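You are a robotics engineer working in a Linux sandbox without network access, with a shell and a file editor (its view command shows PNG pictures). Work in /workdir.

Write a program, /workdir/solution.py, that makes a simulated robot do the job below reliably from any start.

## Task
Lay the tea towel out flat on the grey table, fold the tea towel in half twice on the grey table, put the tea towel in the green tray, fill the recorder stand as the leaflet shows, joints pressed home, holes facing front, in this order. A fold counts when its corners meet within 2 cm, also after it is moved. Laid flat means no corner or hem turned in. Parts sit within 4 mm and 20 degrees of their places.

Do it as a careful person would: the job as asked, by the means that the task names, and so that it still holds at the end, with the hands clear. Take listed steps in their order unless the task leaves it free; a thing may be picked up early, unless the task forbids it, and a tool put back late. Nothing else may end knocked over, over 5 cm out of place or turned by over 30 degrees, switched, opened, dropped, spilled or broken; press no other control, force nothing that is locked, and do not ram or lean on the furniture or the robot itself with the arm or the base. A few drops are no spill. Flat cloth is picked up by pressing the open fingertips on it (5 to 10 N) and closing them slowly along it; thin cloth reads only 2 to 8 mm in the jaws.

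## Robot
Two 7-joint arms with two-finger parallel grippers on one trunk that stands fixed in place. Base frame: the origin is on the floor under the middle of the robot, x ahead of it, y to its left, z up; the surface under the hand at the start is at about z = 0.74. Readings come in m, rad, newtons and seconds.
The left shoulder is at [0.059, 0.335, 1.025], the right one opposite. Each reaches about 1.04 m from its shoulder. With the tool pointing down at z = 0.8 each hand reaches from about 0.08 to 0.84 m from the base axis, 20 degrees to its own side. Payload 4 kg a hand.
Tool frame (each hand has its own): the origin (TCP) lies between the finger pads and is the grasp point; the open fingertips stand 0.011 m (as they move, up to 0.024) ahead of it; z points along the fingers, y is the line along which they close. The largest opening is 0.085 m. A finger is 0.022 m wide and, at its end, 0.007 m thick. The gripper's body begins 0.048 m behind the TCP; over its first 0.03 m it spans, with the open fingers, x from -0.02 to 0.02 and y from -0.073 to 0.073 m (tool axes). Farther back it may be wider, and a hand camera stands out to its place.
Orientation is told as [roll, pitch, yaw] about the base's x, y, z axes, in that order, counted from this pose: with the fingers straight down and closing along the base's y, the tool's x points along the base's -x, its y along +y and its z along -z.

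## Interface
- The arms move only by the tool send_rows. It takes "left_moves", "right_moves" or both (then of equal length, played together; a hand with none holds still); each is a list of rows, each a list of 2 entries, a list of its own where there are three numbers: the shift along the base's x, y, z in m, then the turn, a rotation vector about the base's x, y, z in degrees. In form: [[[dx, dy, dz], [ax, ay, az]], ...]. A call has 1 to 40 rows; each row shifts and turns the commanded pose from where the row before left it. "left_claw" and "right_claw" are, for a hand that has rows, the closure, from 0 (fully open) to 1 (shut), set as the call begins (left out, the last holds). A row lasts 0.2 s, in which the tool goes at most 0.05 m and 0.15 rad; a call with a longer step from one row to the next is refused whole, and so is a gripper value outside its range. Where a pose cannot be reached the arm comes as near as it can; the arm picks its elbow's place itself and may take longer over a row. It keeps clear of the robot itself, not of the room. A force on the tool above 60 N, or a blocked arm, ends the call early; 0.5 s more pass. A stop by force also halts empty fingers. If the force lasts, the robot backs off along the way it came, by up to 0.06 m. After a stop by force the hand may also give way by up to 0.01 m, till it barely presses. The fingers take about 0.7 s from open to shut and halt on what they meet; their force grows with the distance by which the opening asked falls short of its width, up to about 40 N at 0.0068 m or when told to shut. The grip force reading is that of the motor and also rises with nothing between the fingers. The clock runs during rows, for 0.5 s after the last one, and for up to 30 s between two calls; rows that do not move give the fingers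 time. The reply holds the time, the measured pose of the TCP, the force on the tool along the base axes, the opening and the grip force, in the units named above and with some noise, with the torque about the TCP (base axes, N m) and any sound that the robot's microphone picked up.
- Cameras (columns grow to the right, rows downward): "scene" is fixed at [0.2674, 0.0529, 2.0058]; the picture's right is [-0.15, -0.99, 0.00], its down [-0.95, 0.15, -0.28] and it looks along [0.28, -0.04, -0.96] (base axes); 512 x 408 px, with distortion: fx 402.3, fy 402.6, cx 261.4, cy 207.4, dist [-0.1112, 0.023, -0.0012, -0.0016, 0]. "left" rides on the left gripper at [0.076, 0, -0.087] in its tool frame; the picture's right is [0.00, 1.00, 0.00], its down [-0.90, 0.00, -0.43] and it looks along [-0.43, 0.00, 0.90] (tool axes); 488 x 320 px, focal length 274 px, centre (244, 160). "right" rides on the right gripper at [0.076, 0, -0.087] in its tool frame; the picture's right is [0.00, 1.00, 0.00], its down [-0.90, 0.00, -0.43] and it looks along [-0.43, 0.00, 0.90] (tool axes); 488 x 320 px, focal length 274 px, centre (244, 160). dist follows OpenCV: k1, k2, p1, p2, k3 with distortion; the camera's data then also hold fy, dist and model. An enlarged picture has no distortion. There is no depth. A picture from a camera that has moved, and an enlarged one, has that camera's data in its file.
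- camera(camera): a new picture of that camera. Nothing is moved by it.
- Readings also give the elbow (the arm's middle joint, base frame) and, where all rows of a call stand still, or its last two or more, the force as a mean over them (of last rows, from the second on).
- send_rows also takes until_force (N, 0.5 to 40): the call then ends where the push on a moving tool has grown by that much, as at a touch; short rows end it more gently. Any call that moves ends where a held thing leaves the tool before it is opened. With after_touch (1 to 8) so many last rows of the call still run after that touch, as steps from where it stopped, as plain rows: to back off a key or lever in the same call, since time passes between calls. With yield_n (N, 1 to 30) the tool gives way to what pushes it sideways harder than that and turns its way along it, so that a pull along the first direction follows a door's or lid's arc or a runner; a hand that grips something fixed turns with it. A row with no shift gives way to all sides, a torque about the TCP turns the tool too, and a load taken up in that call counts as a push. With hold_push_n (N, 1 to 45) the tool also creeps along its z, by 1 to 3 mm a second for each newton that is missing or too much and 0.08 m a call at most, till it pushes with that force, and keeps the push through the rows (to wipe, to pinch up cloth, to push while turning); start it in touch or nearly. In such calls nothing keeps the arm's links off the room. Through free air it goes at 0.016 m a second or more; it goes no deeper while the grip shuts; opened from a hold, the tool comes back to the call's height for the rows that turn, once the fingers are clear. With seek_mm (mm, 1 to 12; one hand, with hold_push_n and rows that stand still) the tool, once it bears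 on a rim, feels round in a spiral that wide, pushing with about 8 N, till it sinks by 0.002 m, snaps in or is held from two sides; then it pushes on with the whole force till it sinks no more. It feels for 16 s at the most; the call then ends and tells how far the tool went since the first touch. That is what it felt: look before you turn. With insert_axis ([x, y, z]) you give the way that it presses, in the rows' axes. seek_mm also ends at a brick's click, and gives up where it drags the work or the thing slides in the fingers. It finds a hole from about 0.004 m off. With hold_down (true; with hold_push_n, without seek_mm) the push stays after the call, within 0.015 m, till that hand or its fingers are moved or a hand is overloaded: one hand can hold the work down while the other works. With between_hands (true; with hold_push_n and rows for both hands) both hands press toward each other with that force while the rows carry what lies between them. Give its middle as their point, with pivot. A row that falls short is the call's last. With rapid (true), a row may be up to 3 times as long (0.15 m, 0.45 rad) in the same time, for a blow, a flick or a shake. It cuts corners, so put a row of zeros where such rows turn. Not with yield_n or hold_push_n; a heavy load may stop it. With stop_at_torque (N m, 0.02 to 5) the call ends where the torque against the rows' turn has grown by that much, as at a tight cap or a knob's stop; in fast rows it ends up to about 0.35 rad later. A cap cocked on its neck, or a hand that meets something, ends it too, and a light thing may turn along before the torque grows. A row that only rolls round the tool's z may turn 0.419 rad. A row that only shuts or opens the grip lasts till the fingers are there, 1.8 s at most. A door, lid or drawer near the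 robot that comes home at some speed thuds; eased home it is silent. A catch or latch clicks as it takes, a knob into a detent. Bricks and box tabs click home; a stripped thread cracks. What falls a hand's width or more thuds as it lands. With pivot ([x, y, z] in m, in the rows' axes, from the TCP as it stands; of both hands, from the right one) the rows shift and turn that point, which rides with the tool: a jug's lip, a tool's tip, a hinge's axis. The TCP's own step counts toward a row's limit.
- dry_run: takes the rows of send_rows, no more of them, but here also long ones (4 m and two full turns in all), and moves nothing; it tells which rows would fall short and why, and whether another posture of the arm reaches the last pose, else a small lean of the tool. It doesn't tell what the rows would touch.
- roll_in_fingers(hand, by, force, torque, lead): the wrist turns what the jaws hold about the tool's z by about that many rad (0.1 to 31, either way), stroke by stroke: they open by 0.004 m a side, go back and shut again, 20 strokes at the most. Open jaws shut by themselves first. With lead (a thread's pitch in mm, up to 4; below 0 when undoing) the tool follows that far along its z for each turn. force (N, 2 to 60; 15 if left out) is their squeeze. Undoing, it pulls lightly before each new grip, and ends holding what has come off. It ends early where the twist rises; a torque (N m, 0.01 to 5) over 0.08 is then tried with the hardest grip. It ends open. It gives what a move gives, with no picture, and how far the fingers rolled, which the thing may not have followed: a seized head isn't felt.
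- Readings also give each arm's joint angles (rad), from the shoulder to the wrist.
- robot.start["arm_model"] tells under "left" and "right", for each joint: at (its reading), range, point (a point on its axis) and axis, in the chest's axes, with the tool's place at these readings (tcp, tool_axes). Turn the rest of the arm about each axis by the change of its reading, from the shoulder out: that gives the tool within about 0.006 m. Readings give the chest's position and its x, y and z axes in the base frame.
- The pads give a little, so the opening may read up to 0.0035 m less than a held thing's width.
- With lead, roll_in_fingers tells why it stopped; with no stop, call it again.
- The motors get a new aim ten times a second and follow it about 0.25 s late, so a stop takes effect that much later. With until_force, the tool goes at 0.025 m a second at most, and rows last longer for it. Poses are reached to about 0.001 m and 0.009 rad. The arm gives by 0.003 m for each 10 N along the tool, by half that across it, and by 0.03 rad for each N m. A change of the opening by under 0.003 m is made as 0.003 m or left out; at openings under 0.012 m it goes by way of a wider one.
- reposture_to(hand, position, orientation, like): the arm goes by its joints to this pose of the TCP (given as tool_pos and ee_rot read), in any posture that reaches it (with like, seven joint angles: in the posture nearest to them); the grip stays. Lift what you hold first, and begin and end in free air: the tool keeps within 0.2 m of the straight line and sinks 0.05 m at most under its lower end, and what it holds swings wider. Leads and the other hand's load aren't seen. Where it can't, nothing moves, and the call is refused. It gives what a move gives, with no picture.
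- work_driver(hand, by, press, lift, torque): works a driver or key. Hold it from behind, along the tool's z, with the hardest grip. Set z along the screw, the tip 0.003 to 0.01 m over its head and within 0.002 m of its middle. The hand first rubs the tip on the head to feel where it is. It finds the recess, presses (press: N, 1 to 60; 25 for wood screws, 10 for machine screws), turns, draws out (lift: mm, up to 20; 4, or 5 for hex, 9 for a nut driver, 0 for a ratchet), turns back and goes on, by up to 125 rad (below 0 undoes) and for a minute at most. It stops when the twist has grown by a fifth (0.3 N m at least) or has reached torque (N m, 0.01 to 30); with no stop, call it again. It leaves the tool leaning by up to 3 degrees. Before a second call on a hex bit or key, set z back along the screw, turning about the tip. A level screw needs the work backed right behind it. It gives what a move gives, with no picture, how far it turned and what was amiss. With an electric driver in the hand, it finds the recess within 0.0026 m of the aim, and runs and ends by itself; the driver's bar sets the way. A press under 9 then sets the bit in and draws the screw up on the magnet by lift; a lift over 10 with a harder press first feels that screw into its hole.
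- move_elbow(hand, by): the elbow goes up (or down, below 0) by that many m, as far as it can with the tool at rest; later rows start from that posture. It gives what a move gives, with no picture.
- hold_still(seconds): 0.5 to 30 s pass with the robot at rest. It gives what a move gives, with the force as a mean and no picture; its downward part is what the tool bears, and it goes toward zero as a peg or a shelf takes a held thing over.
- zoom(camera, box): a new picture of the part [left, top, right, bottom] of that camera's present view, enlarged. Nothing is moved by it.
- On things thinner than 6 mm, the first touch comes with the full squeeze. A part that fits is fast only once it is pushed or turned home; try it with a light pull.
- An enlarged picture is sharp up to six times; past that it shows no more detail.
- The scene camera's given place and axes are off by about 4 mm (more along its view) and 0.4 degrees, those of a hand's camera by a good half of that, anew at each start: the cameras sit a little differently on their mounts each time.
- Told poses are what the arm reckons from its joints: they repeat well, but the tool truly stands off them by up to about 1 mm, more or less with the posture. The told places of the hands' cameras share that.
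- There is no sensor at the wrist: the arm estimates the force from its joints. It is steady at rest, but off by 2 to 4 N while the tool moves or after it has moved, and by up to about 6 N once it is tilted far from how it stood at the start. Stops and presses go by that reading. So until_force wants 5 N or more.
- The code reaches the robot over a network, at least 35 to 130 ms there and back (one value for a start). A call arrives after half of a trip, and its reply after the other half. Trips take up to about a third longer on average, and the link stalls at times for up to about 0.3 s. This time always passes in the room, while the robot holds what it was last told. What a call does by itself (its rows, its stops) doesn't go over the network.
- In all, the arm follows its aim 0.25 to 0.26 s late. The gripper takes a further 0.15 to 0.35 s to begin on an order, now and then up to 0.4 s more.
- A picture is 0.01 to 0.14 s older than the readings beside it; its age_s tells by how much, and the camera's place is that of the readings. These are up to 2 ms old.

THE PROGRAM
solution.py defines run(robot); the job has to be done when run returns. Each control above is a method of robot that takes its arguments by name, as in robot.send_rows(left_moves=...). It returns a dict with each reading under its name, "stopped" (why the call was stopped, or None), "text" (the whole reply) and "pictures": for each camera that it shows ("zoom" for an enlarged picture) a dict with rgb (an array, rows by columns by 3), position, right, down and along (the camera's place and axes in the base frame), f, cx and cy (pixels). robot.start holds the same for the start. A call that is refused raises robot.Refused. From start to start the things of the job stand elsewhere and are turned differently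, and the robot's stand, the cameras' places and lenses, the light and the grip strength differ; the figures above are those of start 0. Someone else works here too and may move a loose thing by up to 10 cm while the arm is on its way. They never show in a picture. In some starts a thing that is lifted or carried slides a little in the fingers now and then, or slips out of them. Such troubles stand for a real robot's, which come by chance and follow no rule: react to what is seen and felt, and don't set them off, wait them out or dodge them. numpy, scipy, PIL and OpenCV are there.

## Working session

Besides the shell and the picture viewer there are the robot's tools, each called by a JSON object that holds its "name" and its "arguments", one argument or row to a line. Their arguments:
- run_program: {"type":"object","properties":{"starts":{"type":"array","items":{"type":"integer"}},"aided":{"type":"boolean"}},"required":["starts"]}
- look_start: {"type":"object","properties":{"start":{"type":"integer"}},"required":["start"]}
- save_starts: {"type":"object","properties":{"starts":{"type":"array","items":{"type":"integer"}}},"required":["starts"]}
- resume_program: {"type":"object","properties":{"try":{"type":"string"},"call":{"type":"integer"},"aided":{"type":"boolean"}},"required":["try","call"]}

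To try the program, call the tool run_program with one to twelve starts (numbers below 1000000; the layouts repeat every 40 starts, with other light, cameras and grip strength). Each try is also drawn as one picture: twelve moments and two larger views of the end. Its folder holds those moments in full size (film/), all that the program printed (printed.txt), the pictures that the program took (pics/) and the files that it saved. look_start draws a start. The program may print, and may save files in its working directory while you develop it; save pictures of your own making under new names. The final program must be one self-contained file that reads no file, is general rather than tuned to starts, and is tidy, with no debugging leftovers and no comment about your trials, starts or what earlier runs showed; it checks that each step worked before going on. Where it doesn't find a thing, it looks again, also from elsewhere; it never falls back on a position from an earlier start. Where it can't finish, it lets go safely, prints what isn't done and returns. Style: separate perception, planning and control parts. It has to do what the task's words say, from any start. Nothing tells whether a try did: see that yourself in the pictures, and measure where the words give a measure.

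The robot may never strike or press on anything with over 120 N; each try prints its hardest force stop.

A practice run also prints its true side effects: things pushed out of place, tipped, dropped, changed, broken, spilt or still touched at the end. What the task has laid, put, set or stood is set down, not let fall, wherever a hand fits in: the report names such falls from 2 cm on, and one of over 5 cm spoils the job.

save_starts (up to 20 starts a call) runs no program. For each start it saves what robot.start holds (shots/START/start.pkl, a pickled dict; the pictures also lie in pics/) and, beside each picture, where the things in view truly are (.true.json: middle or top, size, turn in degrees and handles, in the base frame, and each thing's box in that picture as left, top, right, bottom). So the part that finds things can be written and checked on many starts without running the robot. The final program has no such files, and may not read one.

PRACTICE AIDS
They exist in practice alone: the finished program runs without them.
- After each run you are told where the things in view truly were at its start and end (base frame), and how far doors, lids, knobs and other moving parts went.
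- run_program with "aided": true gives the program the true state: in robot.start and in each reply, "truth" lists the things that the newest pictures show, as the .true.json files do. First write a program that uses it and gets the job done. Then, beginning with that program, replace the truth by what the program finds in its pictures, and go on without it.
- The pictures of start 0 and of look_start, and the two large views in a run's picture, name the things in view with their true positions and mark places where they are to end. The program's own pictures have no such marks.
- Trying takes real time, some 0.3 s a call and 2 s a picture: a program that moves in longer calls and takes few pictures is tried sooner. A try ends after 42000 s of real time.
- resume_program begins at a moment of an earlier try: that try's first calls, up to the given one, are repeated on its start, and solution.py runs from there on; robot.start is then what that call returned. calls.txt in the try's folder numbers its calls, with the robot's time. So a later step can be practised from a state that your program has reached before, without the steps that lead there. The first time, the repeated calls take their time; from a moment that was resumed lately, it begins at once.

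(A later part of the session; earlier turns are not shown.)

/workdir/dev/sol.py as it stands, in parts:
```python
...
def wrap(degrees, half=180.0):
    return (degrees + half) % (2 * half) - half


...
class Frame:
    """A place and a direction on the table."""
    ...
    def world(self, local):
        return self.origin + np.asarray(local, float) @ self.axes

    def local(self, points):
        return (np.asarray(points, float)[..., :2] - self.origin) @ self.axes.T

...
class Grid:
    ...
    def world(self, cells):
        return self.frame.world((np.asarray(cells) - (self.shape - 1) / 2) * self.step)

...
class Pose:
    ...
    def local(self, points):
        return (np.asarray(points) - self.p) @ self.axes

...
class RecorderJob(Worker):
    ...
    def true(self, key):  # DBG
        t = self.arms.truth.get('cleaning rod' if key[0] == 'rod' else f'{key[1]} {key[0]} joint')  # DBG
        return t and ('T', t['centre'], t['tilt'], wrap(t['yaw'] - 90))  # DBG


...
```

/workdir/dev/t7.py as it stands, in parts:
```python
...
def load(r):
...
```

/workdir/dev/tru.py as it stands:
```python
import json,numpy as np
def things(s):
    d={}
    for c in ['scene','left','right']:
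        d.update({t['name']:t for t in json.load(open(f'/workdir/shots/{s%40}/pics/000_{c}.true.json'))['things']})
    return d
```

```bash
cd /workdir && cat dev/m.py; cat src/00_head.py; cat src/50_reach.py
```

```text
import sys; sys.path.insert(0,'/workdir/dev')
from pk import *
ims=[];labs=[]
for a in sys.argv[3:]:
    r,c=a.split(':'); V=views(r)
    for k in c.split(','):
        v=next(v for v in V if v['call']==int(k)); ims.append(cv2.resize(v['rgb'],(488,320),interpolation=cv2.INTER_AREA)); labs.append(r.split('start')[1]+'#'+k)
mont(ims,int(sys.argv[1]),sc=float(sys.argv[2]),labels=labs)
"""Folds the tea towel into the tray, then fills the recorder stand.

The file has three parts: perception (pictures to poses), planning (poses to
hand poses, no robot calls) and control (the moves, each with its check).
Lengths are in metres, angles in degrees, places in the base frame.
"""
import contextlib
import functools
import itertools
from dataclasses import dataclass, field, replace

import cv2
import numpy as np
from scipy import ndimage, optimize
from scipy.spatial.transform import Rotation
import os, sys, pickle, time  # DBG
LOG = open('log.txt', 'a') if os.path.basename(os.path.dirname(os.getcwd())) == 'runs' else sys.stdout  # DBG
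def log(*a): print(*[np.round(x, 4).tolist() if isinstance(x, (np.ndarray, float)) else x for x in a], file=LOG, flush=True)  # DBG
KEEP = []  # DBG

HANDS = ('left', 'right')
SIDE = {'left': 1, 'right': -1}
OTHER = {'left': 'right', 'right': 'left'}
UP = np.array([0.0, 0.0, 1.0])
TABLE_Z = 0.74
TABLE_SIZE = np.array([0.64, 1.2])
TRAY_SIZE = np.array([0.28, 0.225])
TRAY_RIM_Z = TABLE_Z + 0.03


class Trouble(Exception):
    """A step did not work."""


def heading(degrees):
    return np.array([np.cos(np.radians(degrees)), np.sin(np.radians(degrees))])


def bearing(vector):
    return float(np.degrees(np.arctan2(vector[1], vector[0])))


def wrap(degrees, half=180.0):
    return (degrees + half) % (2 * half) - half


def length(vector):
    return float(np.linalg.norm(vector))


def unit(vector):
    vector = np.asarray(vector, float)
    return vector / (np.linalg.norm(vector, axis=-1, keepdims=True) + 1e-12)


def at_height(points, z):
    points = np.asarray(points, float)[..., :2]
    return np.concatenate([points, np.broadcast_to(z, points.shape[:-1])[..., None]], -1)


def turned(axis, degrees):
    return Rotation.from_rotvec(np.asarray(axis, float) * degrees, degrees=True).as_matrix()


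def outside(*gaps):
    """Signed distance from a shape that is bounded in several directions at right angles."""
    gaps = np.array(gaps)
    return np.linalg.norm(np.maximum(gaps, 0), axis=0) + np.minimum(gaps.max(0), 0)


@dataclass(eq=False)
class Frame:
    """A place and a direction on the table."""
    origin: np.ndarray
    angle: float

    @property
    def axes(self):
        return np.array([heading(self.angle), heading(self.angle + 90)])

    def world(self, local):
        return self.origin + np.asarray(local, float) @ self.axes

    def local(self, points):
        return (np.asarray(points, float)[..., :2] - self.origin) @ self.axes.T

    def corners(self, size):
        return self.world(np.array([[1, 1], [-1, 1], [-1, -1], [1, -1]]) * np.asarray(size) / 2)



# ============================================================================
# Planning
# ============================================================================

SHOULDER = {'left': np.array([0.06, 0.335, 1.025]), 'right': np.array([0.06, -0.335, 1.025])}
UPPER_ARM, FOREARM, WRIST_TO_TCP = 0.421, 0.314, 0.31
WIDEST = 0.0853
CAMERA_IN_TOOL = np.array([0.076, 0.0, -0.087])
CAMERA_TILT = 25.5
DOWN_AXES = np.diag([-1.0, 1.0, -1.0])


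def lean_matrix(lean):
    return turned([lean[1], -lean[0], 0], 1)


class Pose:
    """A tool pose: turned by `yaw` about the vertical, then tipped so that the fingers point toward `lean`.

    The length of `lean` is the angle from straight down. At yaw 180 the camera is on the far side.
    """

    def __init__(self, p, yaw=180.0, lean=(0, 0)):
        self.p, self.yaw, self.lean = np.array(p, float), float(yaw), np.array(lean, float)
        self.axes = lean_matrix(self.lean) @ turned(UP, self.yaw) @ DOWN_AXES

    @staticmethod
    def of(p, axes, near_yaw=180.0):
        lean = unit(axes[:2, 2]) * np.degrees(np.arccos(np.clip(-axes[2, 2], -1, 1)))
        upright = lean_matrix(lean).T @ axes @ DOWN_AXES
        return Pose(p, near_yaw + wrap(bearing(upright[:, 0]) - near_yaw), lean)

    def shifted(self, by):
        return Pose(self.p + (at_height(by, 0.0) if len(by) == 2 else by), self.yaw, self.lean)

    def at_z(self, z):
        return Pose(at_height(self.p, z), self.yaw, self.lean)

    def backed(self, by):
        return self.shifted(-by * self.axes[:, 2])

    def toward(self, other, t):
        return Pose(self.p + t * (other.p - self.p), self.yaw + t * (other.yaw - self.yaw),
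                    self.lean + t * (other.lean - self.lean))

    def turn_to(self, other):
        return abs(other.yaw - self.yaw) + length(other.lean - self.lean)

    def world(self, points):
        return self.p + np.asarray(points) @ self.axes.T

    def local(self, points):
        return (np.asarray(points) - self.p) @ self.axes

    def __repr__(s): return f'<{np.round(s.p, 4).tolist()} y{s.yaw:.0f} l{length(s.lean):.0f}@{bearing(s.lean):.0f}>'  # DBG


def middle_yaw(hand, pose):
    """The yaw at which the last wrist joint is in the middle of its range."""
    return 180 + bearing(pose.backed(WRIST_TO_TCP).p - SHOULDER[hand])


def wrist_span(hand, pose):
    return length(pose.backed(WRIST_TO_TCP).p - SHOULDER[hand])


def forearm_to(wrist):
    """The direction of the forearm, elbow up, for a wrist that far from its shoulder."""
    span, along = length(wrist), unit(wrist)
    foot = (UPPER_ARM ** 2 - FOREARM ** 2 + span ** 2) / (2 * span)
    return unit((span - foot) * along - np.sqrt(UPPER_ARM ** 2 - foot ** 2) * unit(UP - along[2] * along))


def in_reach(hand, pose, twist=158):
    """Whether the arm gets to the pose elbow up, with room in its joints.

    The wrist has to stay bent downward: where it straightens, the elbow swings out sideways.
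    """
    wrist = pose.p - WRIST_TO_TCP * pose.axes[:, 2] - SHOULDER[hand]
    near_trunk = wrist[0] < 0.08 + 0.1 * max(0, -SIDE[hand] * wrist[1])
    if near_trunk or not 0.31 < length(wrist) < 0.71 or abs(pose.yaw - 180 - bearing(wrist)) > twist:
        return False
    forearm, outward = forearm_to(wrist), at_height(unit(wrist[:2]), 0.0)
    under = forearm[2] * outward - (forearm @ outward) * UP
    return forearm @ pose.axes[:, 2] > np.cos(np.radians(108)) and under @ pose.axes[:, 2] > 0.2


def eased(hand, pose, way=None, most=50):
    """The pose, leaned no more than the arm needs: along `way`, else along the line from the shoulder."""
    way = unit((pose.p - SHOULDER[hand])[:2]) if way is None else way
    options = (Pose(pose.p, pose.yaw, pose.lean + way * lean) for lean in sorted(range(-most, most + 1, 2), key=abs))
    return next((option for option in options if in_reach(hand, option, twist=np.inf)), None)


def unwound(hand, pose):
    """The same pose with its yaw inside the last joint's range."""
    middle = middle_yaw(hand, pose)
    return Pose(pose.p, middle + wrap(pose.yaw - middle), pose.lean)


def eye(target, yaw, tilt, distance):
    """The pose whose camera looks at the target along `yaw`, `tilt` away from straight down."""
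    pose = Pose(np.zeros(3), yaw, heading(yaw) * (tilt - CAMERA_TILT))
    sight = lean_matrix(heading(yaw) * tilt) @ -UP
    return pose.shifted(np.asarray(target) - sight * distance - pose.world(CAMERA_IN_TOOL))


def finger_reach(opening):
    """How far the fingertips stand ahead of the TCP."""
    return np.sqrt(0.0571 ** 2 - (opening / 2 - 0.0051) ** 2) - 0.032


def hand_balls(opening):
    """Balls (x, y, z, radius in the tool frame) that fill the fingers, the gripper, the camera and the wrist."""
    inner, tip = opening / 2, finger_reach(opening)
    links = [((inner + 0.0035, tip - 0.0035), (inner + 0.008, tip - 0.04), 0.011, 0.004),
             ((inner + 0.008, tip - 0.04), (inner + 0.0255, tip - 0.051), 0.0135, 0.007),
             ((inner + 0.0255, tip - 0.051), (0.062, -0.08), 0.0135, 0.007),
             ((inner + 0.008, tip - 0.046), (0.0132, -0.077), 0.0195, 0.007)]
    balls = [(x, side * y, z, radius) for start, end, half_width, radius in links for y, z in np.linspace(start, end, 5)
             for x in np.linspace(radius - half_width, half_width - radius, 3) for side in (1, -1)]
    balls += [(0, y, -0.1, 0.034) for y in (-0.012, 0.012)] + [(0, 0, z, 0.046) for z in np.arange(-0.33, -0.12, 0.025)]
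    balls += [(x, y, -0.102, 0.02) for x in (-0.038, 0.055, 0.08) for y in (-0.012, 0.012)]
    return np.array(balls)


def forearm_balls(hand, pose, swing=0.0):
    """Balls that fill the forearm, and the room that it takes if the elbow swings aside by that much."""
    wrist = pose.backed(WRIST_TO_TCP).p
    return np.array([[*(wrist - far * forearm_to(wrist - SHOULDER[hand])), 0.046 + swing * far / FOREARM]
                     for far in np.arange(0, FOREARM, 0.04)])


def placed(balls, pose):
    return np.column_stack([pose.world(balls[:, :3]), balls[:, 3]])


@dataclass(eq=False)
class Block:
    """An upright box to keep clear of."""
    frame: Frame
    size: np.ndarray
    top: float

    def distance(self, points):
        return outside(*(np.abs(self.frame.local(points)) - np.asarray(self.size) / 2).T, points[:, 2] - self.top)


class Tent(Block):
    """A folded card that stands on its two long edges."""

    def distance(self, points):
        x, y = np.abs(self.frame.local(points)).T
        slope = unit([self.top - TABLE_Z, self.size[0] / 2])
        return outside(x * slope[0] + (points[:, 2] - self.top) * slope[1] - 0.01, y - self.size[1] / 2 - 0.01,
                       points[:, 2] - self.top)


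class OtherHand:
    """The hand that stays where it is, with the margin that the robot keeps from it."""

    def __init__(self, pose):
        self.balls = placed(np.array([(0, 0, z, 0.085) for z in np.arange(-0.33, 0, 0.05)] + [(0.06, 0, -0.1, 0.07)]), pose)

    def distance(self, points):
        return (np.linalg.norm(points[:, None] - self.balls[:, :3], axis=2) - self.balls[:, 3]).min(1)


def clearance(balls, obstacles):
    return min((float((thing.distance(balls[:, :3]) - balls[:, 3]).min()) for thing in obstacles), default=1.0)


def room_blocks(table):
    """The walls behind and to the right of the table, and the robot's own stand."""
    return [Block(Frame(table.world([TABLE_SIZE[0] / 2 + 0.5, 0]), table.angle), (1, 4), 3),
            Block(Frame(table.world([0, -TABLE_SIZE[1] / 2 - 0.5]), table.angle), (4, 1), 3),
            Block(Frame(np.zeros(2), 0), (0.35, 0.94), 0.75)]


class Chain:
    """An arm's joints, for foreseeing where its elbow goes."""

    def __init__(self, model, chest):
        self.zero, self.axes = np.array(model['at']), np.array(model['axis'], float)
        self.points = np.vstack([model['point'], model['tcp']]) + chest

    def joints(self, angles):
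        points, axes = self.points.copy(), self.axes.copy()
        for i, angle in enumerate(np.degrees(angles - self.zero)):
            turn = turned(axes[i], angle)
            points[i + 1:] = points[i] + (points[i + 1:] - points[i]) @ turn.T
            axes[i + 1:] = axes[i + 1:] @ turn.T
        return points, axes

    def jacobian(self, angles):
        points, axes = self.joints(angles)
        return np.vstack([np.cross(axes, points[7] - points[:7]).T, axes.T])

    def safe_rows(self, angles, rows, walls):
        """How many of the rows can run before the elbow has swung too far aside or toward a wall."""
        angles = np.array(angles, float)
        for count, (shift, turn) in enumerate(rows):
            for _ in range(2):
                angles += np.linalg.pinv(self.jacobian(angles), 0.01) @ np.r_[shift, np.radians(turn)] / 2
            shoulder, elbow, wrist = self.joints(angles)[0][[1, 3, 5]]
            aside = unit(np.cross(UP, wrist - shoulder))
            swing = (elbow - shoulder) @ aside
            room, best = (clearance(np.array([[*place, 0]]), walls) for place in (elbow, elbow - swing * aside))
            if abs(swing) > 0.15 or abs(angles[2]) > 0.8 or room < min(0.11, best - 0.025):
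                return count
        return len(rows)

    def untwisting(self, angles):
        """Postures, all with the same tool pose, that take the twist out of the upper arm and so raise the elbow."""
        angles, count, postures = np.array(angles, float), int(abs(angles[2]) / 0.45) + 1, []
        step = -angles[2] / count / 10
        for _ in range(count):
            for _ in range(10):
                jacobian = self.jacobian(angles)
                angles += np.insert(np.linalg.pinv(np.delete(jacobian, 2, 1), 0.01) @ (-step * jacobian[:, 2]), 2, step)
            postures.append(angles.copy())
        return postures

    def raising(self, angles):
        """Postures that raise the elbow; a shoulder that stands the other way round has to swing over for it."""
        postures = self.untwisting(angles)
        if all(self.joints(posture)[0][3, 2] > self.joints(angles)[0][3, 2] - 0.02 for posture in postures):
            return postures
        return self.untwisting(np.r_[wrap(np.array(angles[:3]) * [1, -1, 1] + [np.pi, 0, np.pi], np.pi), angles[3:]])[-1:]


def way_clearance(poses, balls, obstacles):
    """The least clearance along straight legs between poses."""
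    steps = [a.toward(b, t) for a, b in zip(poses, poses[1:])
             for t in np.linspace(0, 1, int(length(b.p - a.p) / 0.012 + a.turn_to(b) / 8) + 2)]
    return clearance(np.concatenate([placed(balls, pose) for pose in steps]), obstacles)


def route(hand, start, goal, balls, obstacles):
    """Poses that lead up, across and down to the goal, no higher than need be; None if there is no way."""
    def climb(pose, z):
        return [eased(hand, pose.at_z(level)) for level in np.linspace(pose.p[2], z, int((z - pose.p[2]) / 0.09) + 2)[1:]]

    walls = obstacles[:2]
    beside_wall = min(clearance(placed(balls, pose), walls) for pose in (start, goal))
    for bulge in (0, 0.1):
        for z in np.arange(max(start.p[2], goal.p[2]), 1.35, 0.025):
            up, down = climb(start, z), climb(goal, z)
            if None in up + down:
                break
            ends = [pose.shifted([0, bulge]) for pose in (up[-1], down[-1])]
            across = [eased(hand, ends[0].toward(ends[1], t)) for t in (np.linspace(0, 1, 5) if bulge else (0.25, 0.5, 0.75))]
            level = [up[-1], *across, down[-1]]
            if None not in across and way_clearance(level, balls, obstacles[2:]) > 0.022 \
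                    and way_clearance(level, balls, walls) > min(0.022, beside_wall - 0.003):
                return [*up, *across, *down[::-1], goal]
    return None


def viewpoint(hand, target, yaw, tilt, distance, obstacles, screens=()):
    """A clear, reachable camera pose near the one asked for, with no screen before the target; None if there is none."""
    changes = sorted(itertools.product(range(-40, 41, 10), range(-30, 21, 5), range(0, 21, 4)),
                     key=lambda c: abs(c[0]) + 2 * abs(c[1]) + 2 * c[2])
    balls = hand_balls(WIDEST)
    for more_yaw, more_tilt, farther in changes:
        pose = unwound(hand, eye(target, yaw + more_yaw, tilt + more_tilt, distance + farther / 100))
        sight = np.column_stack([np.linspace(target, pose.world(CAMERA_IN_TOOL), 30)[2:], np.full(28, 0.012)])
        if in_reach(hand, pose) and clearance(placed(balls, pose), obstacles) > 0.03 and clearance(sight, screens) > 0:
            return pose
    return None
```

```bash
cd /workdir && grep -n "survey" runs/108_start206/log.txt | cut -c1-900; grep -h "^mount" runs/108_start*/log.txt; ls shots | tr '\n' ' '; cat src/75_survey.py src/20_scene.py; cat src/10_picture.py
```

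```text
22:survey Frame(origin=array([0.58178658, 0.09192908]), angle=np.float64(4.0)) [Frame(origin=array([0.47140401, 0.41530872]), angle=np.float64(12.003481044590298)), Frame(origin=array([ 0.82045549, -0.20653138]), angle=6.0), Frame(origin=array([ 0.42908541, -0.11121767]), angle=9.0), Frame(origin=array([ 0.5255833 , -0.33001931]), angle=3.0)]
mount [-0.9319, 0.0782, 1.1203, 0.0157, 0.0722, 0.2996] 385 142 720
mount [-2.0096, 2.4662, 4.6855, -0.0158, -0.1614, -0.0663] 401 112 907
mount [-0.5736, 1.971, 4.5684, 0.0731, 0.0454, -0.0907] 728 248 2356
mount [-0.4431, 1.5035, 4.8118, 0.1146, 0.0666, -0.1156] 693 260 2320
mount [-0.4148, 1.485, 4.5701, 0.127, 0.0681, -0.0957] 729 274 2149
mount [-0.3138, 1.2542, 4.9352, 0.1406, 0.0823, -0.1126] 711 268 2313
mount [-0.2063, 1.3282, 4.7019, 0.1409, 0.0994, -0.1188] 703 255 2271
mount [-0.432, 1.5699, 4.9225, 0.1064, 0.0701, -0.1213] 664 253 2331
mount [0.1442, -2.3738, 1.8686, 0.0599, 0.0539, -0.0069] 183 134 349
mount [0.3501, 0.0902, -2.3044, -0.3134, -0.1526, 0.1091] 252 83 616
mount [0.3761, -0.9639, -1.7813, -0.2301, -0.1579, 0.1093] 619 174 1856
mount [-1.0852, 0.8937, 1.199, 0.0651, -0.1166, 0.1756] 240 93 455
mount [1.5075, 0.5973, -3.1295, 0.0201, -0.0659, -0.1221] 387 62 902
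mount [1.532, 0.802, -4.2049, 0.0227, -0.0586, -0.1584] 842 228 2554
mount [-0.0279, 1.9315, 1.7465, -0.2958, 0.2063, 0.1055] 258 134 543
mount [1.0891, 1.9901, -2.8728, 0.1655, -0.0628, 0.0812] 300 45 875
mount [1.2371, 1.9444, -3.1567, 0.1857, -0.0452, 0.0854] 582 203 2263
mount [-1.714, 1.7525, 5.4485, 0.0033, 0.2379, 0.1143] 167 61 456
mount [0.7457, 2.2703, -2.6609, -0.2721, 0.1142, 0.0668] 230 170 670
mount [1.1544, 1.0535, -1.9742, -0.1465, 0.1597, 0.0499] 528 435 1975
mount [-14.1829, -1.5572, -3.0645, -0.0525, -1.3408, -0.3626] 307 55 686
mount [-0.9037, -1.8523, 2.4096, -0.1939, -0.037, 0.1032] 316 93 828
mount [0.0124, -2.1323, 2.337, -0.157, 0.0781, 0.059] 765 358 2332
mount [-0.8808, 3.5501, 1.326, -0.0226, 0.0403, 0.1457] 169 45 368
mount [-3.2986, 3.447, 4.4185, -0.149, 0.1092, 0.004] 180 30 623
mount [-2.6968, 2.3558, 4.0487, -0.0206, 0.1804, 0.0192] 398 66 1874
mount [1.1731, -1.6332, -1.3457, -0.0819, 0.1523, 0.076] 334 156 631
mount [3.7919, 4.1368, -2.7404, 0.0308, 0.5738, -0.2626] 236 163 691
mount [0.8914, 3.0291, -0.7508, 0.001, 0.2181, -0.1354] 697 410 2224
mount [0.037, -0.3503, -2.0673, -0.3358, 0.0042, -0.2476] 276 96 496
mount [-1.6003, 3.4048, -1.9378, -0.2613, 0.0285, -0.1322] 305 92 819
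mount [-1.3325, 1.9021, -1.0311, -0.102, 0.0779, -0.0874] 990 281 2584
mount [-0.4038, 1.0269, 5.4172, 0.1847, 0.0944, -0.1161] 132 39 316
mount [-1.4244, 3.0194, 1.1663, -0.0537, -0.1849, -0.1945] 225 107 473
mount [-1.4453, 1.9751, 1.5624, 0.069, -0.1719, -0.1981] 474 282 1289
mount [-1.7097, -1.1334, -0.158, 0.0335, -0.0092, 0.1264] 368 177 750
mount [3.2676, 0.6426, -1.9869, -0.043, 0.356, -0.0315] 344 303 805
mount [3.3746, 0.0659, -1.5533, -0.0199, 0.3495, -0.0258] 901 756 2517
mount [-2.4228, -0.0806, -0.6738, -0.0497, 0.3559, -0.2915] 208 43 431
mount [-0.7584, 0.2868, -3.8339, -0.0976, -0.1435, -0.0726] 237 121 577
mount [-0.7879, 0.5668, -3.4721, -0.1659, -0.1824, 0.0645] 569 276 1900
0 1 10 11 12 13 14 15 16 17 18 19 2 20 21 22 23 24 25 26 27 28 29 3 30 31 32 33 34 35 36 37 38 39 4 5 6 7 8 9 
SURVEY_VIEWS = [((0.6, 0.33), 80, 20, 0.48), ((0.6, 0.1), 280, 25, 0.5), ((0.68, 0.28), 180, 0, 0.5),
                ((0.45, 0.28), 180, 0, 0.5)]
SECOND_VIEWS = [((0.62, 0.4), 180, 0, 0.58), ((0.7, 0.16), 180, -8, 0.56), ((0.42, 0.2), 180, 0, 0.58)]
REST = {hand: Pose([0.45, 0.4 * SIDE[hand], 1.13], 180 + 90 * SIDE[hand]) for hand in HANDS}


def look_round(arms, views):
    """Pictures by both hands; each view is given for the left hand, and the right one mirrors it."""
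    pictures = {hand: [] for hand in HANDS}
    for (x, y), yaw, tilt, distance in views:
        arms.go({hand: eye([x, y * SIDE[hand], TABLE_Z], 180 + (yaw - 180) * SIDE[hand], tilt, distance) for hand in HANDS})
        for hand in HANDS:
            pictures[hand].append(arms.picture(hand))
    return pictures


def survey(arms):
    """Tunes the hand cameras and finds the table and the large things on it."""
    for hand in HANDS:
        arms.raise_elbow(hand)
    arms.go({hand: arms.pose(hand).at_z(1.1) for hand in HANDS}, opening=WIDEST)
    pictures = []
    for hand, own in look_round(arms, SURVEY_VIEWS).items():
        arms.tune(hand, own + [Picture(arms.robot.start['pictures'][hand])])
        pictures += [arms.tuned(hand, picture.data) for picture in own]
    for again in (True, False):
        table = find_table(pictures)
        things = [table and find(pictures, table) for find in (find_tray, find_leaflet, find_stand, find_board)]
        log('survey', table, things)  # DBG
        if None not in things:
            arms.walls = room_blocks(table)
            return Scene(table, *things)
        if again:
            pictures = sum(look_round(arms, SECOND_VIEWS).values(), [])
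    raise Trouble('the table, tray, leaflet, stand or board was not found')


class Worker:
    """What the two jobs share: getting a hand about the table and looking at things."""

    def __init__(self, arms, scene):
        self.arms, self.scene = arms, scene

    def obstacles(self, hand, but=None):
        return self.scene.obstacles(but) + [OtherHand(self.arms.pose(OTHER[hand]))]

    def travel(self, hand, goal, balls=None, but=None, **options):
        balls = hand_balls(WIDEST) if balls is None else balls
        way = route(hand, self.arms.pose(hand), goal, balls, self.obstacles(hand, but))
        if way is None:
            raise Trouble('there is no clear way for the hand')
        self.arms.go(*({hand: pose} for pose in way), **options)

    def look(self, hand, target, yaw, tilt, distance, size=None, screens=()):
        """A picture of the target by an empty hand, enlarged to a thing's size if that is given."""
        pose = viewpoint(hand, target, yaw, tilt, distance, self.obstacles(hand), screens)
        if pose is None:
            return None
        self.travel(hand, pose, opening=WIDEST)
        return self.arms.picture(hand) if size is None else self.arms.close_up(hand, target, size)

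def ramp(values, low, high):
    return np.clip((values - low) / (high - low), 0, 1)


def likeness(name, tone):
    """How much each pixel, from 0 to 1, has the named colour."""
    r, b, light = np.moveaxis(tone, -1, 0)
    tint = np.hypot(r, b)
    return {
        'yellow': lambda: ramp(-b - r, 0.15, 0.45) * ramp(r - 0.15 * b, -0.02, 0.06),
        'green': lambda: ramp(-r, 0.08, 0.3) * ramp(-b, 0.0, 0.1),
        'red': lambda: ramp(r, 0.25, 0.7) * ramp(r + 1.3 * b, -0.05, 0.2),
        'blue': lambda: ramp(b - r, 0.05, 0.5) * ramp(b, 0.05, 0.15),
        'orange': lambda: np.maximum(ramp(r, 0.3, 0.42), ramp(r + 0.6 * b, 0.1, 0.18)) * ramp(-b - 0.33 * r, 0.0, 0.05),
        'cream': lambda: ramp(0.35 * np.maximum(light - 0.1, 0) - b, 0.1, 0.16) * ramp(b, -0.39, -0.28)
        * ramp(r, 0.25, 0.17) * ramp(r, -0.05, -0.01) * ramp(light - 2 * b, -0.35, -0.05),
        'wood': lambda: ramp(r, 0.1, 0.2) * ramp(r, 0.42, 0.35) * ramp(-b, 0.15, 0.25) * ramp(-b - r, 0.35, 0.25),
        'black': lambda: ramp(light, -0.3, -0.55) * ramp(tint, 0.2, 0.1),
        'table': lambda: ramp(np.abs(light + 0.07), 0.4, 0.25) * ramp(tint, 0.1, 0.05),
        'bright': lambda: ramp(light - 1.5 * b, 0.1, 0.25) * ramp(tint, 0.3, 0.2),
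    }[name]()


def mosaic(pictures, grid, name, z, unseen=0.0, merge=np.mean):
    """A colour's map in the level plane at z, merged over the pictures that show each place."""
    layers = [p.sample(p.like(name), at_height(grid.points, z)) for p in pictures]
    stack = np.ma.array([values for values, _ in layers], mask=[~seen for _, seen in layers])
    return np.ma.filled(merge(stack, axis=0), unseen).astype(np.float32)


def scores(grid, maps, pattern, reach, angle):
    """How well a pattern, turned by angle, fits the maps at each cell.

    pattern(x, y) gives one array of weights for each map.
    """
    patch = Grid(Frame(np.zeros(2), grid.frame.angle), [2 * reach // grid.step // 2 * 2 * grid.step + grid.step] * 2,
                 grid.step)
    weights = pattern(*np.moveaxis(Frame(np.zeros(2), angle).local(patch.points), -1, 0))
    return sum(cv2.filter2D(m, -1, w.astype(np.float32), borderType=cv2.BORDER_CONSTANT)
               for m, w in zip(maps, weights))


def best_fit(grid, maps, pattern, reach, angles):
    """The frame in which a pattern fits the maps best, and its score."""
    best = (-np.inf, None)
    for angle in angles:
        score = scores(grid, maps, pattern, reach, angle)
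        cell = np.unravel_index(np.argmax(score), score.shape)
        if score[cell] > best[0]:
            best = (float(score[cell]), Frame(grid.world(cell), float(angle)))
    return best[1], best[0]


def polished(frame, score, shift, turn):
    """The nearby frame with the highest score."""
    moved = lambda v: Frame(frame.origin + v[:2] * shift, frame.angle + v[2] * turn)
    found = optimize.minimize(lambda v: -score(moved(v)), np.zeros(3), method='Nelder-Mead',
                              options=dict(initial_simplex=np.vstack([np.zeros(3), np.eye(3)]), xatol=0.01, fatol=1e-4))
    return moved(found.x), -found.fun


def share(zone):
    return zone / max(zone.sum(), 1)


def box_distance(x, y, size):
    return np.maximum(np.abs(x) - size[0] / 2, np.abs(y) - size[1] / 2)


def rim_points(size, grow, count=24):
    corners = Frame(np.zeros(2), 0).corners(np.asarray(size) + 2 * grow)
    along = np.linspace(0.1, 0.9, count)[:, None]
    return np.concatenate([a + along * (b - a) for a, b in zip(corners, np.roll(corners, -1, 0))])


def find_table(pictures):
    """The grey table's frame, from its front edge and its seam with the white table."""
    best = (0, None)
    for angle in np.arange(-12, 12.1, 0.5):
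        grid = Grid(Frame(np.array([0.5, 0.0]), angle), (0.7, 1.7), 0.004)
        grey, known = mosaic(pictures, grid, 'table', TABLE_Z), mosaic(pictures, grid, 'table', TABLE_Z, 1.0)
        front = (grey[3:] * (1 - known[:-3])).mean(1)
        front[grid.points[3:, grid.shape[1] // 2, 0] > 0.6] = 0
        row = int(round(ndimage.center_of_mass(np.maximum(front - 0.8 * front.max(), 0))[0] + 1.5))
        left = (grey[row:, :-3] * (1 - known[row:, 3:])).mean(0)
        left[:grid.shape[1] * 2 // 3] = 0
        if front.max() + left.max() > best[0]:
            corner = grid.world([row, np.argmax(left) + 1.5])
            best = (front.max() + left.max(), Frame(Frame(corner, angle).world(TABLE_SIZE * [0.5, -0.5]), angle))
    return best[1] if best[0] > 0.6 else None


def table_grid(table, step):
    return Grid(table, TABLE_SIZE + 0.2, step)


def find_tray(pictures, table):
    """The tray's frame, x along its long side and away from the robot."""
    grid = table_grid(table, 0.004)
    green = mosaic(pictures, grid, 'green', TRAY_RIM_Z, merge=np.min)
    band = lambda d: [share((d < 0) & (d > -0.02)) - share((d > 0) & (d < 0.02))]
    frame, score = best_fit(grid, [green], lambda x, y: band(box_distance(x, y, TRAY_SIZE)), 0.21, range(-90, 90, 3))
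    if score < 0.45:
        return None
    grid = Grid(frame, TRAY_SIZE + 0.06, 0.001)
    green = ndimage.gaussian_filter(mosaic(pictures, grid, 'green', TRAY_RIM_Z, merge=np.min), 2)
    inner, outer = rim_points(TRAY_SIZE, -0.003), rim_points(TRAY_SIZE, 0.003)
    return polished(frame, lambda f: (grid.read(green, f.world(inner)) - grid.read(green, f.world(outer))).mean(),
                    0.003, 1)[0]


LEAFLET_SIZE = np.array([0.2, 0.42])
LEAFLET_HEIGHT = 0.27


def find_leaflet(pictures, table):
    """The frame of the leaflet at the back of the table, from the bright card's lower edge and left end."""
    grid = Grid(Frame(table.world([TABLE_SIZE[0] / 5, 0]), table.angle), TABLE_SIZE * [0.55, 0.97], 0.004)
    bright = mosaic(pictures, grid, 'bright', TABLE_Z)
    grey = mosaic(pictures, grid, 'table', TABLE_Z, merge=np.max) * (1 - bright)

    def pattern(x, y):
        card = (y < 0) & (y > -0.3) & (x > 0) & (x < 0.02)
        end = (y < 0) & (y > -0.03) & (x > 0) & (x < 0.03)
        before = (y < 0) & (y > -0.3) & (x < 0) & (x > -0.02)
        beside = (y > 0) & (y < 0.03) & (x > 0) & (x < 0.03)
        return [share(card) - share(before) + share(end) - share(beside), share(before) + share(beside)]

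    corner, score = best_fit(grid, [bright, grey], pattern, 0.31, table.angle + np.arange(-16, 17, 2))
    log('leaflet score', score)  # DBG
    return Frame(corner.world(LEAFLET_SIZE * [0.5, -0.5]), corner.angle) if score > 1.8 else None


STAND_SIZE = np.array([0.27, 0.07])
STAND_TOP_Z = TABLE_Z + 0.016
DISC_RADIUS = 0.022
SEAT_X = {'cream': -0.105, 'red': -0.03, 'blue': 0.045, 'orange': 0.112}
COLOURS = ('blue', 'red', 'cream')


def find_stand(pictures, table):
    """The stand's rough frame, x from the cream disc to the rod's socket."""
    grid = table_grid(table, 0.003)
    maps = [mosaic(pictures, grid, name, STAND_TOP_Z) for name in (*COLOURS, 'black')]

    def pattern(x, y):
        apart = [np.hypot(x - SEAT_X[colour], y) for colour in COLOURS]
        edge = box_distance(x, y, STAND_SIZE)
        plate = share((edge < 0) & (np.min(apart, 0) > DISC_RADIUS)) - share((edge > 0) & (edge < 0.015))
        return [share((d < DISC_RADIUS) & (d > 0.012)) / 3 for d in apart] + [plate]

    frame, score = best_fit(grid, maps, pattern, 0.16, range(-180, 180, 3))
    log('stand score', score)  # DBG
    return frame if score > 0.8 else None



BOARD_SIZE = np.array([0.31, 0.115])
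BOARD_TOP_Z = TABLE_Z + 0.01


def find_board(pictures, table):
    """The drying board's frame, x along its long side."""
    grid = table_grid(table, 0.003)
    wood = mosaic(pictures, grid, 'wood', BOARD_TOP_Z, merge=np.max)
    grey = mosaic(pictures, grid, 'table', BOARD_TOP_Z, merge=np.max)

    def pattern(x, y):
        edge = box_distance(x, y, BOARD_SIZE)
        rim, around = share((edge < 0) & (edge > -0.015)), share((edge > 0) & (edge < 0.015))
        return [rim - around, around - rim]

    frame, score = best_fit(grid, [wood, grey], pattern, 0.19, np.arange(-90, 90, 1.5))
    log('board score', score)  # DBG
    return frame if score > 0.6 else None

# ============================================================================
# Perception
# ============================================================================

PICTURE_SIZE = np.array([488, 320])
FOCAL = 274.0


class Picture:
    """A hand camera's picture, with the camera's place corrected by its mount error."""

    def __init__(self, data, mount=np.zeros(6), grey=None):
        self.data = data
        self.rgb = np.asarray(data['rgb'])
        told = np.array([data['right'], data['down'], data['along']], float)
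        self.position = np.array(data['position'], float) + mount[:3] @ told
        self.axes = Rotation.from_rotvec(mount[3:]).as_matrix() @ told
        self.f = float(data['f'])
        self.centre = np.array([data['cx'], data['cy']], float) - 0.5
        self.tones = tones(self.rgb, grey) if grey is not None else None
        self.maps = {}

    def like(self, colour):
        if colour not in self.maps:
            self.maps[colour] = likeness(colour, self.tones)
        return self.maps[colour]

    def pixels(self, points):
        seen = (np.asarray(points, float) - self.position) @ self.axes.T
        return self.centre + self.f * seen[..., :2] / np.maximum(seen[..., 2:], 1e-3)

    def rays(self, pixels):
        return unit(at_height((np.asarray(pixels, float) - self.centre) / self.f, 1.0) @ self.axes)

    def on_plane(self, pixels, z):
        rays = self.rays(pixels)
        return self.position + rays * ((z - self.position[2]) / rays[..., 2:])

    def shows(self, pixels):
        """Which pixels lie in the picture and clear of the open fingers."""
        inside = ((pixels >= 1) & (pixels <= np.array(self.rgb.shape[1::-1]) - 2)).all(-1)
        side, down = np.moveaxis((pixels - self.centre) / self.f, -1, 0)
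        return inside & ~((np.abs(side) > 0.32) & (down > 0.11))

    def sample(self, image, points):
        """The image's values at a two-dimensional array of points, and which of them are seen."""
        pixels = self.pixels(points).astype(np.float32)
        values = cv2.remap(image.astype(np.float32), pixels[..., 0], pixels[..., 1], cv2.INTER_LINEAR,
                           borderMode=cv2.BORDER_REPLICATE)
        return values, self.shows(pixels)


class Grid:
    """A raster on the table; rows run along the frame's x, columns along its y."""

    def __init__(self, frame, size, step):
        self.frame, self.step = frame, step
        self.shape = np.round(np.asarray(size) / step).astype(int)
        self.points = self.world(np.stack(np.indices(self.shape), -1))

    def world(self, cells):
        return self.frame.world((np.asarray(cells) - (self.shape - 1) / 2) * self.step)

    def cells(self, points):
        return self.frame.local(points) / self.step + (self.shape - 1) / 2

    def read(self, image, points):
        cells = np.moveaxis(self.cells(points), -1, 0)
        return ndimage.map_coordinates(np.asarray(image, np.float32), cells, order=1)

    def disc(self, diameter):
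        size = int(diameter / self.step) // 2 * 2 + 1
        return cv2.getStructuringElement(cv2.MORPH_ELLIPSE, (size, size))


def log_colour(rgb):
    return np.log(cv2.GaussianBlur(rgb.astype(np.float32), (0, 0), 0.6) + 6)


def table_grey(pictures):
    """The commonest dull colour on the table top before the robot: this camera's rendering of its grey."""
    places = at_height(Grid(Frame(np.array([0.58, 0.0]), 0), (0.28, 0.9), 0.006).points, TABLE_Z)
    colours = np.concatenate([values[seen] for values, seen in (p.sample(log_colour(p.rgb), places) for p in pictures)])
    colours = colours[(np.ptp(colours, axis=1) < 0.4) & (colours[:, 1] > 3.8)]
    stretch = lambda c: np.stack([(c[:, 0] - c[:, 1]) * 4, (c[:, 2] - c[:, 1]) * 4, c[:, 1]], 1)
    everything = stretch(colours)
    counts = [(np.abs(everything - seed).max(1) < 0.12).sum() for seed in everything[::100]]
    return np.median(colours[np.abs(everything - everything[::100][np.argmax(counts)]).max(1) < 0.12], 0)


def tones(rgb, grey):
    """Redness, blueness and brightness as logarithms, all zero on the grey table."""
    red, green, blue = np.moveaxis(log_colour(rgb) - grey, -1, 0)
    return np.stack([red - green, blue - green, green], -1).astype(np.float32)


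def mount_error(pictures):
    """The shift and turn of a hand camera that make its views of the same details agree."""
    sift, found = cv2.SIFT_create(1500, contrastThreshold=0.02), []
    for picture in pictures:
        large = cv2.resize(cv2.cvtColor(picture.rgb, cv2.COLOR_RGB2GRAY), None, fx=2, fy=2,
                           interpolation=cv2.INTER_CUBIC)
        marks, looks = sift.detectAndCompute(large, None)
        pixels = (np.array([mark.pt for mark in marks]).reshape(-1, 2) - 0.75) / 2
        clear = picture.shows(pixels)
        found.append((pixels[clear], looks[clear]) if clear.sum() > 1 else None)
    pairs = []
    for i, j in itertools.combinations(range(len(pictures)), 2):
        if found[i] and found[j] and length(pictures[i].position - pictures[j].position) > 0.03:
            matches = [(a.queryIdx, a.trainIdx) for a, b in cv2.BFMatcher().knnMatch(found[i][1], found[j][1], 2)
                       if a.distance < 0.75 * b.distance]
            first, second = np.array(matches, int).reshape(-1, 2).T
            pairs.append((i, j, found[i][0][first], found[j][0][second]))
    spread = np.repeat([0.003, np.radians(0.25)], 3)

    def misses(scaled):
        views = [Picture(p.data, scaled * spread) for p in pictures]
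        out = []
        for i, j, first, second in pairs:
            a, b = views[i].rays(first), views[j].rays(second)
            base = unit(views[j].position - views[i].position)
            reach = np.hypot(np.linalg.norm(np.cross(a, base), axis=1), np.linalg.norm(np.cross(b, base), axis=1))
            out.append(np.cross(a, b) @ base / reach * FOCAL)
        return np.concatenate(out + [scaled * 0.3])

    scaled = np.zeros(6)
    for tolerance in (2.0, 0.7, 0.3):
        scaled = optimize.least_squares(misses, scaled, loss='cauchy', f_scale=tolerance).x
    log('mount', scaled * spread * np.repeat([1000, 57.3], 3), (np.abs(misses(scaled)) < .5).sum(), (np.abs(misses(0 * scaled)) < .5).sum(), len(misses(scaled)))  # DBG
    return scaled * spread
```

```bash
cd /workdir && ls runs/108_start206 runs/108_start206/film; cat dev/pk.py; cat dev/lay.py; ls shots/6 shots/6/pics; python -c "
import json;d=json.load(open('shots/6/pics/000_scene.true.json'));print(d)" | cut -c1-3000
```

```text
runs/108_start206:
calls.txt
film
film.png
log.txt
pics
printed.txt
solution.py
state.pkl
views.pkl

runs/108_start206/film:
00_0s.png
01_65s.png
02_106s.png
03_158s.png
04_239s.png
05_331s.png
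06_512s.png
07_677s.png
08_800s.png
09_1001s.png
10_1171s.png
11_1384s.png
import pickle,sys,cv2,numpy as np
def mont(ims,cols,out='a',sc=1,labels=None):
    ims=[np.ascontiguousarray(i) for i in ims]
    if sc!=1: ims=[cv2.resize(i,None,fx=sc,fy=sc,interpolation=cv2.INTER_AREA if sc<1 else cv2.INTER_CUBIC) for i in ims]
    H=max(i.shape[0] for i in ims);W=max(i.shape[1] for i in ims); rows=(len(ims)+cols-1)//cols
    M=np.zeros((rows*H,min(cols,len(ims))*W,3),np.uint8)
    for k,i in enumerate(ims):
        i=i.copy()
        if labels is not None: cv2.putText(i,str(labels[k]),(3,14),0,0.5,(255,255,0),1)
        M[k//cols*H:k//cols*H+i.shape[0],k%cols*W:k%cols*W+i.shape[1]]=i
    cv2.imwrite(f'/workdir/view/{out}.png',M[:,:,::-1]); print(M.shape)
def views(run): return pickle.load(open(f'/workdir/runs/{run}/views.pkl','rb'))
import sys,glob; sys.path.insert(0,'/workdir/dev')
import sol; from sol import *
from tru import things
sol.log=lambda *a:None
def layout(s):
    st=[f for f in sorted(glob.glob('/workdir/runs/*/state.pkl')) if int(f.split('start')[1].split('/')[0])%40==s and int(f.split('/')[3][:3])>=90]
    if st: return Scene(*[Frame(*f) for f in pickle.load(open(st[-1],'rb'))[2]])
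    T=things(s); F=lambda n,a=90:Frame(np.array((T[n].get('centre') or T[n]['top'])[:2]),wrap(T[n]['yaw']+a))
    lf=[n for n in T if 'leaf' in n]
    if not {'grey table','recorder stand','drying board'}<=set(T) or not lf: return None
    return Scene(F('grey table'),Frame(np.array([.6,.35]),0),F(lf[0]),F('recorder stand'),F('drying board'))
if __name__=='__main__':
  for s in range(40):
    sc=layout(s)
    if not sc: print(s,'-',end=' | '); continue
    T=sc.table; lane=towel_lane(sc); b=lane.local(tray_berth(T).origin)
    ys=[T.local(f.corners(z))[:,1].max() for f,z in ((sc.stand,STAND_SIZE),(sc.leaflet,LEAFLET_SIZE+.02),(sc.board,BOARD_SIZE+.08))]
    print(s,'x%d a%d'%(100*lane.origin[0],T.angle),'slb'[np.argmax(ys)],'y%d'%(100*T.local(lane.origin)[1]),'tray %d gap %d'%(100*(b[0]-.14),100*(b[1]-.1125-.146)),end=' | ' if s%3<2 else '\n')
shots/6:
pics
start.pkl

shots/6/pics:
000_left.json
000_left.png
000_left.true.json
000_right.json
000_right.png
000_right.true.json
000_scene.json
000_scene.png
000_scene.true.json
{'time_s': 0.0, 'things': [{'name': 'tea towel', 'centre': [0.519, 0.152, 0.758], 'corners': [[0.453, 0.058, 0.742], [0.679, 0.182, 0.741], [0.536, 0.277, 0.756], [0.425, 0.077, 0.749]], 'top_z': 0.8, 'own_corners': [[0.448, 0.062, 0.75], [0.489, 0.136, 0.741], [0.679, 0.182, 0.741], [0.456, 0.23, 0.741]], 'lies_open': 0.28, 'box': [207, 163, 268, 226]}, {'name': 'grey table', 'top': [0.574, 0.098, 0.74], 'size': [1.18, 0.62], 'yaw': -85.0}, {'name': 'towel tray', 'top': [0.471, 0.419, 0.744], 'size': [0.219, 0.274], 'yaw': -78.0}, {'name': 'recorder stand', 'centre': [0.429, -0.109, 0.765], 'size': [0.07, 0.27, 0.05], 'yaw': -82.0, 'tilt': 0, 'foot_top_z': [0.74, 0.79], 'box': [305, 194, 338, 275]}, {'name': 'cleaning rod', 'centre': [0.656, -0.351, 0.855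], 'size': [0.013, 0.013, 0.21], 'yaw': -87.0, 'tilt': 4, 'foot_top_z': [0.749, 0.96], 'box': [392, 140, 412, 181]}, {'name': 'cream foot joint', 'centre': [0.457, -0.301, 0.781], 'size': [0.031, 0.031, 0.062], 'yaw': -86.0, 'tilt': 0, 'foot_top_z': [0.75, 0.812], 'box': [376, 217, 393, 236]}, {'name': 'red foot joint', 'centre': [0.398, -0.373, 0.781], 'size': [0.031, 0.031, 0.062], 'yaw': -86.0, 'tilt': 0, 'foot_top_z': [0.75, 0.812], 'box': [400, 237, 420, 256]}, {'name': 'blue foot joint', 'centre': [0.394, -0.305, 0.781], 'size': [0.031, 0.031, 0.062], 'yaw': -86.0, 'tilt': 0, 'foot_top_z': [0.75, 0.812], 'box': [378, 236, 397, 255]}, {'name': 'cream middle joint', 'centre': [0.526, -0.365, 0.835], 'size': [0.024, 0.024, 0.171], 'yaw': -86.0, 'tilt': 0, 'foot_top_z': [0.75, 0.921], 'box': [395, 181, 426, 217]}, {'name': 'cream head joint', 'centre': [0.585, -0.293, 0.811], 'size': [0.032, 0.032, 0.122], 'yaw': -86.0, 'tilt': 0, 'foot_top_z': [0.75, 0.872], 'box': [371, 172, 391, 202]}, {'name': 'red middle joint', 'centre': [0.589, -0.361, 0.835], 'size': [0.024, 0.024, 0.171], 'yaw': -86.0, 'tilt': 0, 'foot_top_z': [0.75, 0.921], 'box': [393, 164, 421, 201]}, {'name': 'red head joint', 'centre': [0.521, -0.297, 0.811], 'size': [0.032, 0.032, 0.122], 'yaw': -86.0, 'tilt': 0, 'foot_top_z': [0.75, 0.872], 'box': [374, 190, 395, 218]}, {'name': 'blue middle joint', 'centre': [0.649, -0.289, 0.835], 'size': [0.024, 0.024, 0.171], 'yaw': -86.0, 'tilt': 0, 'foot_top_z': [0.75, 0.921], 'box': [370, 149, 391, 185]}, {'name': 'blue head joint', 'centre': [0.462, -0.369, 0.811], 'size': [0.032, 0.032, 0.122], 'yaw': -86.0, 'tilt': 0, 'foot_top_z': [0.75, 0.872], 'box': [397, 209, 423, 237]}, {'name': 'drying board', 'centre': [0.523, -0.331, 0.759], 'size': [0.115, 0.31, 0.038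], 'yaw': -86.0, 'tilt': 0, 'foot_top_z': [0.74, 0.778], 'box': [364, 177, 415, 262]}, {'name': 'leaflet', 'centre': [0.815, -0.217, 0.873], 'size': [0.42, 0.193, 0.265], 'yaw': -85.0, 'tilt': 0, 'foot_top_z': [0.74, 1.005], 'box': [295, 76, 432, 171]}]}
```

```bash
cd /workdir/dev && cat tru.py; cat > t40.py <<'E'
from lay import *
rows=[]
for f in sorted(glob.glob('/workdir/runs/*/state.pkl')):
    r=f.split('/')[3]
    if int(r[:3])<90: continue
    s=int(r.split('start')[1]); T=things(s%40).get('grey table')
    if not T: continue
    t=Frame(*pickle.load(open(f,'rb'))[2][0]); true=Frame(np.array(T['top'][:2]),wrap(T['yaw']+90,90))
    e=[true.local(t.world([-.32,y]))[0]+.32 for y in (0.05,.25)]
    rows.append((true.world([-.32,.25])[0],r,e,t.angle-true.angle))
seen=set()
for x,r,e,a in sorted(rows):
    if r[4:] in seen: continue
    seen.add(r[4:]); print('%.2f %s %+d %+d a%+.1f'%(x,r.replace('_start','s'),*(1000*np.array(e)),a),end=' | ')
E
python t40.py
```

```text
import json,numpy as np
def things(s):
    d={}
    for c in ['scene','left','right']:
        d.update({t['name']:t for t in json.load(open(f'/workdir/shots/{s%40}/pics/000_{c}.true.json'))['things']})
    return d
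0.22 090s65 +0 -2 a+0.5 | 0.22 099s105 +0 -2 a+0.5 | 0.23 093s46 +1 +1 a+0.0 | 0.23 097s86 +1 +1 a+0.0 | 0.23 108s206 +8 +11 a-1.0 | 0.26 099s113 +0 +0 a+0.0 | 0.26 095s140 +2 +2 a+0.0 | 0.26 099s116 +0 -1 a+0.5 | 0.26 100s196 +0 -1 a+0.5 | 0.26 094s102 +0 +0 a+0.0 | 0.26 100s182 +0 +0 a+0.0 | 0.28 094s93 +3 +4 a-0.5 | 0.28 095s133 +0 +1 a-0.5 | 0.28 100s173 +3 +6 a-1.0 | 0.29 097s64 +0 +2 a-0.5 | 0.29 090s49 +1 +1 a+0.0 | 0.29 097s89 +1 +1 a+0.0 | 0.29 108s209 +1 +1 a+0.0 | 0.29 096s44 +1 +3 a-0.5 | 0.29 108s204 -2 +0 a-0.5 | 0.31 095s123 +0 +0 a+0.0 | 0.31 108s203 +1 +3 a-0.5 | 0.31 099s111 +0 +2 a-0.5 | 0.32 094s91 +1 +1 a+0.0 | 0.32 108s211 +1 +1 a+0.0 | 0.32 093s52 +0 -1 a+0.5 | 0.32 097s92 +0 +0 a+0.0 | 0.32 108s212 +0 +0 a+0.0 | 0.33 099s109 +3 +5 a-0.5 | 0.33 100s189 -1 -1 a+0.0 | 0.33 099s119 -1 -3 a+0.5 | 0.33 100s199 -1 -3 a+0.5 | 0.33 094s82 +0 +2 a-0.5 | 0.33 095s122 +0 +0 a+0.0 | 0.33 100s162 +0 +0 a+0.0 | 0.34 097s55 +0 +0 a+0.0 | 0.34 097s61 +0 +1 a-0.5 | 0.34 097s59 -2 -2 a+0.0 | 0.34 100s179 -1 -3 a+0.5 | 0.34 097s58 -1 -1 a+0.0 | 0.34 099s108 +0 +1 a-0.5 | 0.34 099s118 +0 +2 a-0.5 | 0.34 099s106 +0 +2 a-1.0 | 0.36 097s50 -1 -1 a+0.0 | 0.36 108s210 +2 +5 a-1.0 | 0.36 094s114 +0 +0 a+0.0 | 0.36 095s154 +0 -2 a+0.5 | 0.37 097s54 -2 -2 a+0.0 | 0.37 100s174 +1 +1 a+0.0 | 0.40 096s41 -3 -5 a+0.5 | 0.40 108s201 +0 -1 a+0.5 | 0.40 093s40 +0 +0 a+0.0 | 0.40 094s80 +0 +0 a+0.0 | 0.40 095s120 +0 +0 a+0.0 | 0.40 100s160 +0 +0 a+0.0 | 0.40 096s47 +1 +3 a-0.5 | 0.40 108s207 +1 +3 a-0.5 | 0.41 093s48 +2 +3 a-0.5 | 0.41 094s88 -1 +0 a-0.5 | 0.41 095s128 +1 +1 a+0.0 | 0.41 108s208 +2 +3 a-0.5 | 0.41 097s63 -1 -1 a+0.0 | 0.41 099s115 +0 +0 a+0.0 | 0.42 093s45 -3 -3 a+0.0 | 0.42 094s85 +1 +0 a+0.5 | 0.42 095s125 +1 +1 a+0.0 | 0.42 108s205 -2 -4 a+0.5 | 0.43 094s112 -1 +0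 a-0.5 | 0.43 095s152 -1 +0 a-0.5 | 0.44 094s117 +0 +0 a+0.0 | 0.44 095s157 +0 +0 a+0.0 | 0.44 100s197 +0 +0 a+0.0 | 0.46 094s110 +0 -2 a+0.5 | 0.46 095s150 +0 -2 a+0.5 | 0.46 100s190 +0 -2 a+0.5 | 0.46 094s97 -1 -1 a+0.0 | 0.46 095s137 -1 -1 a+0.0 | 0.46 100s177 -1 -1 a+0.0 | 
```

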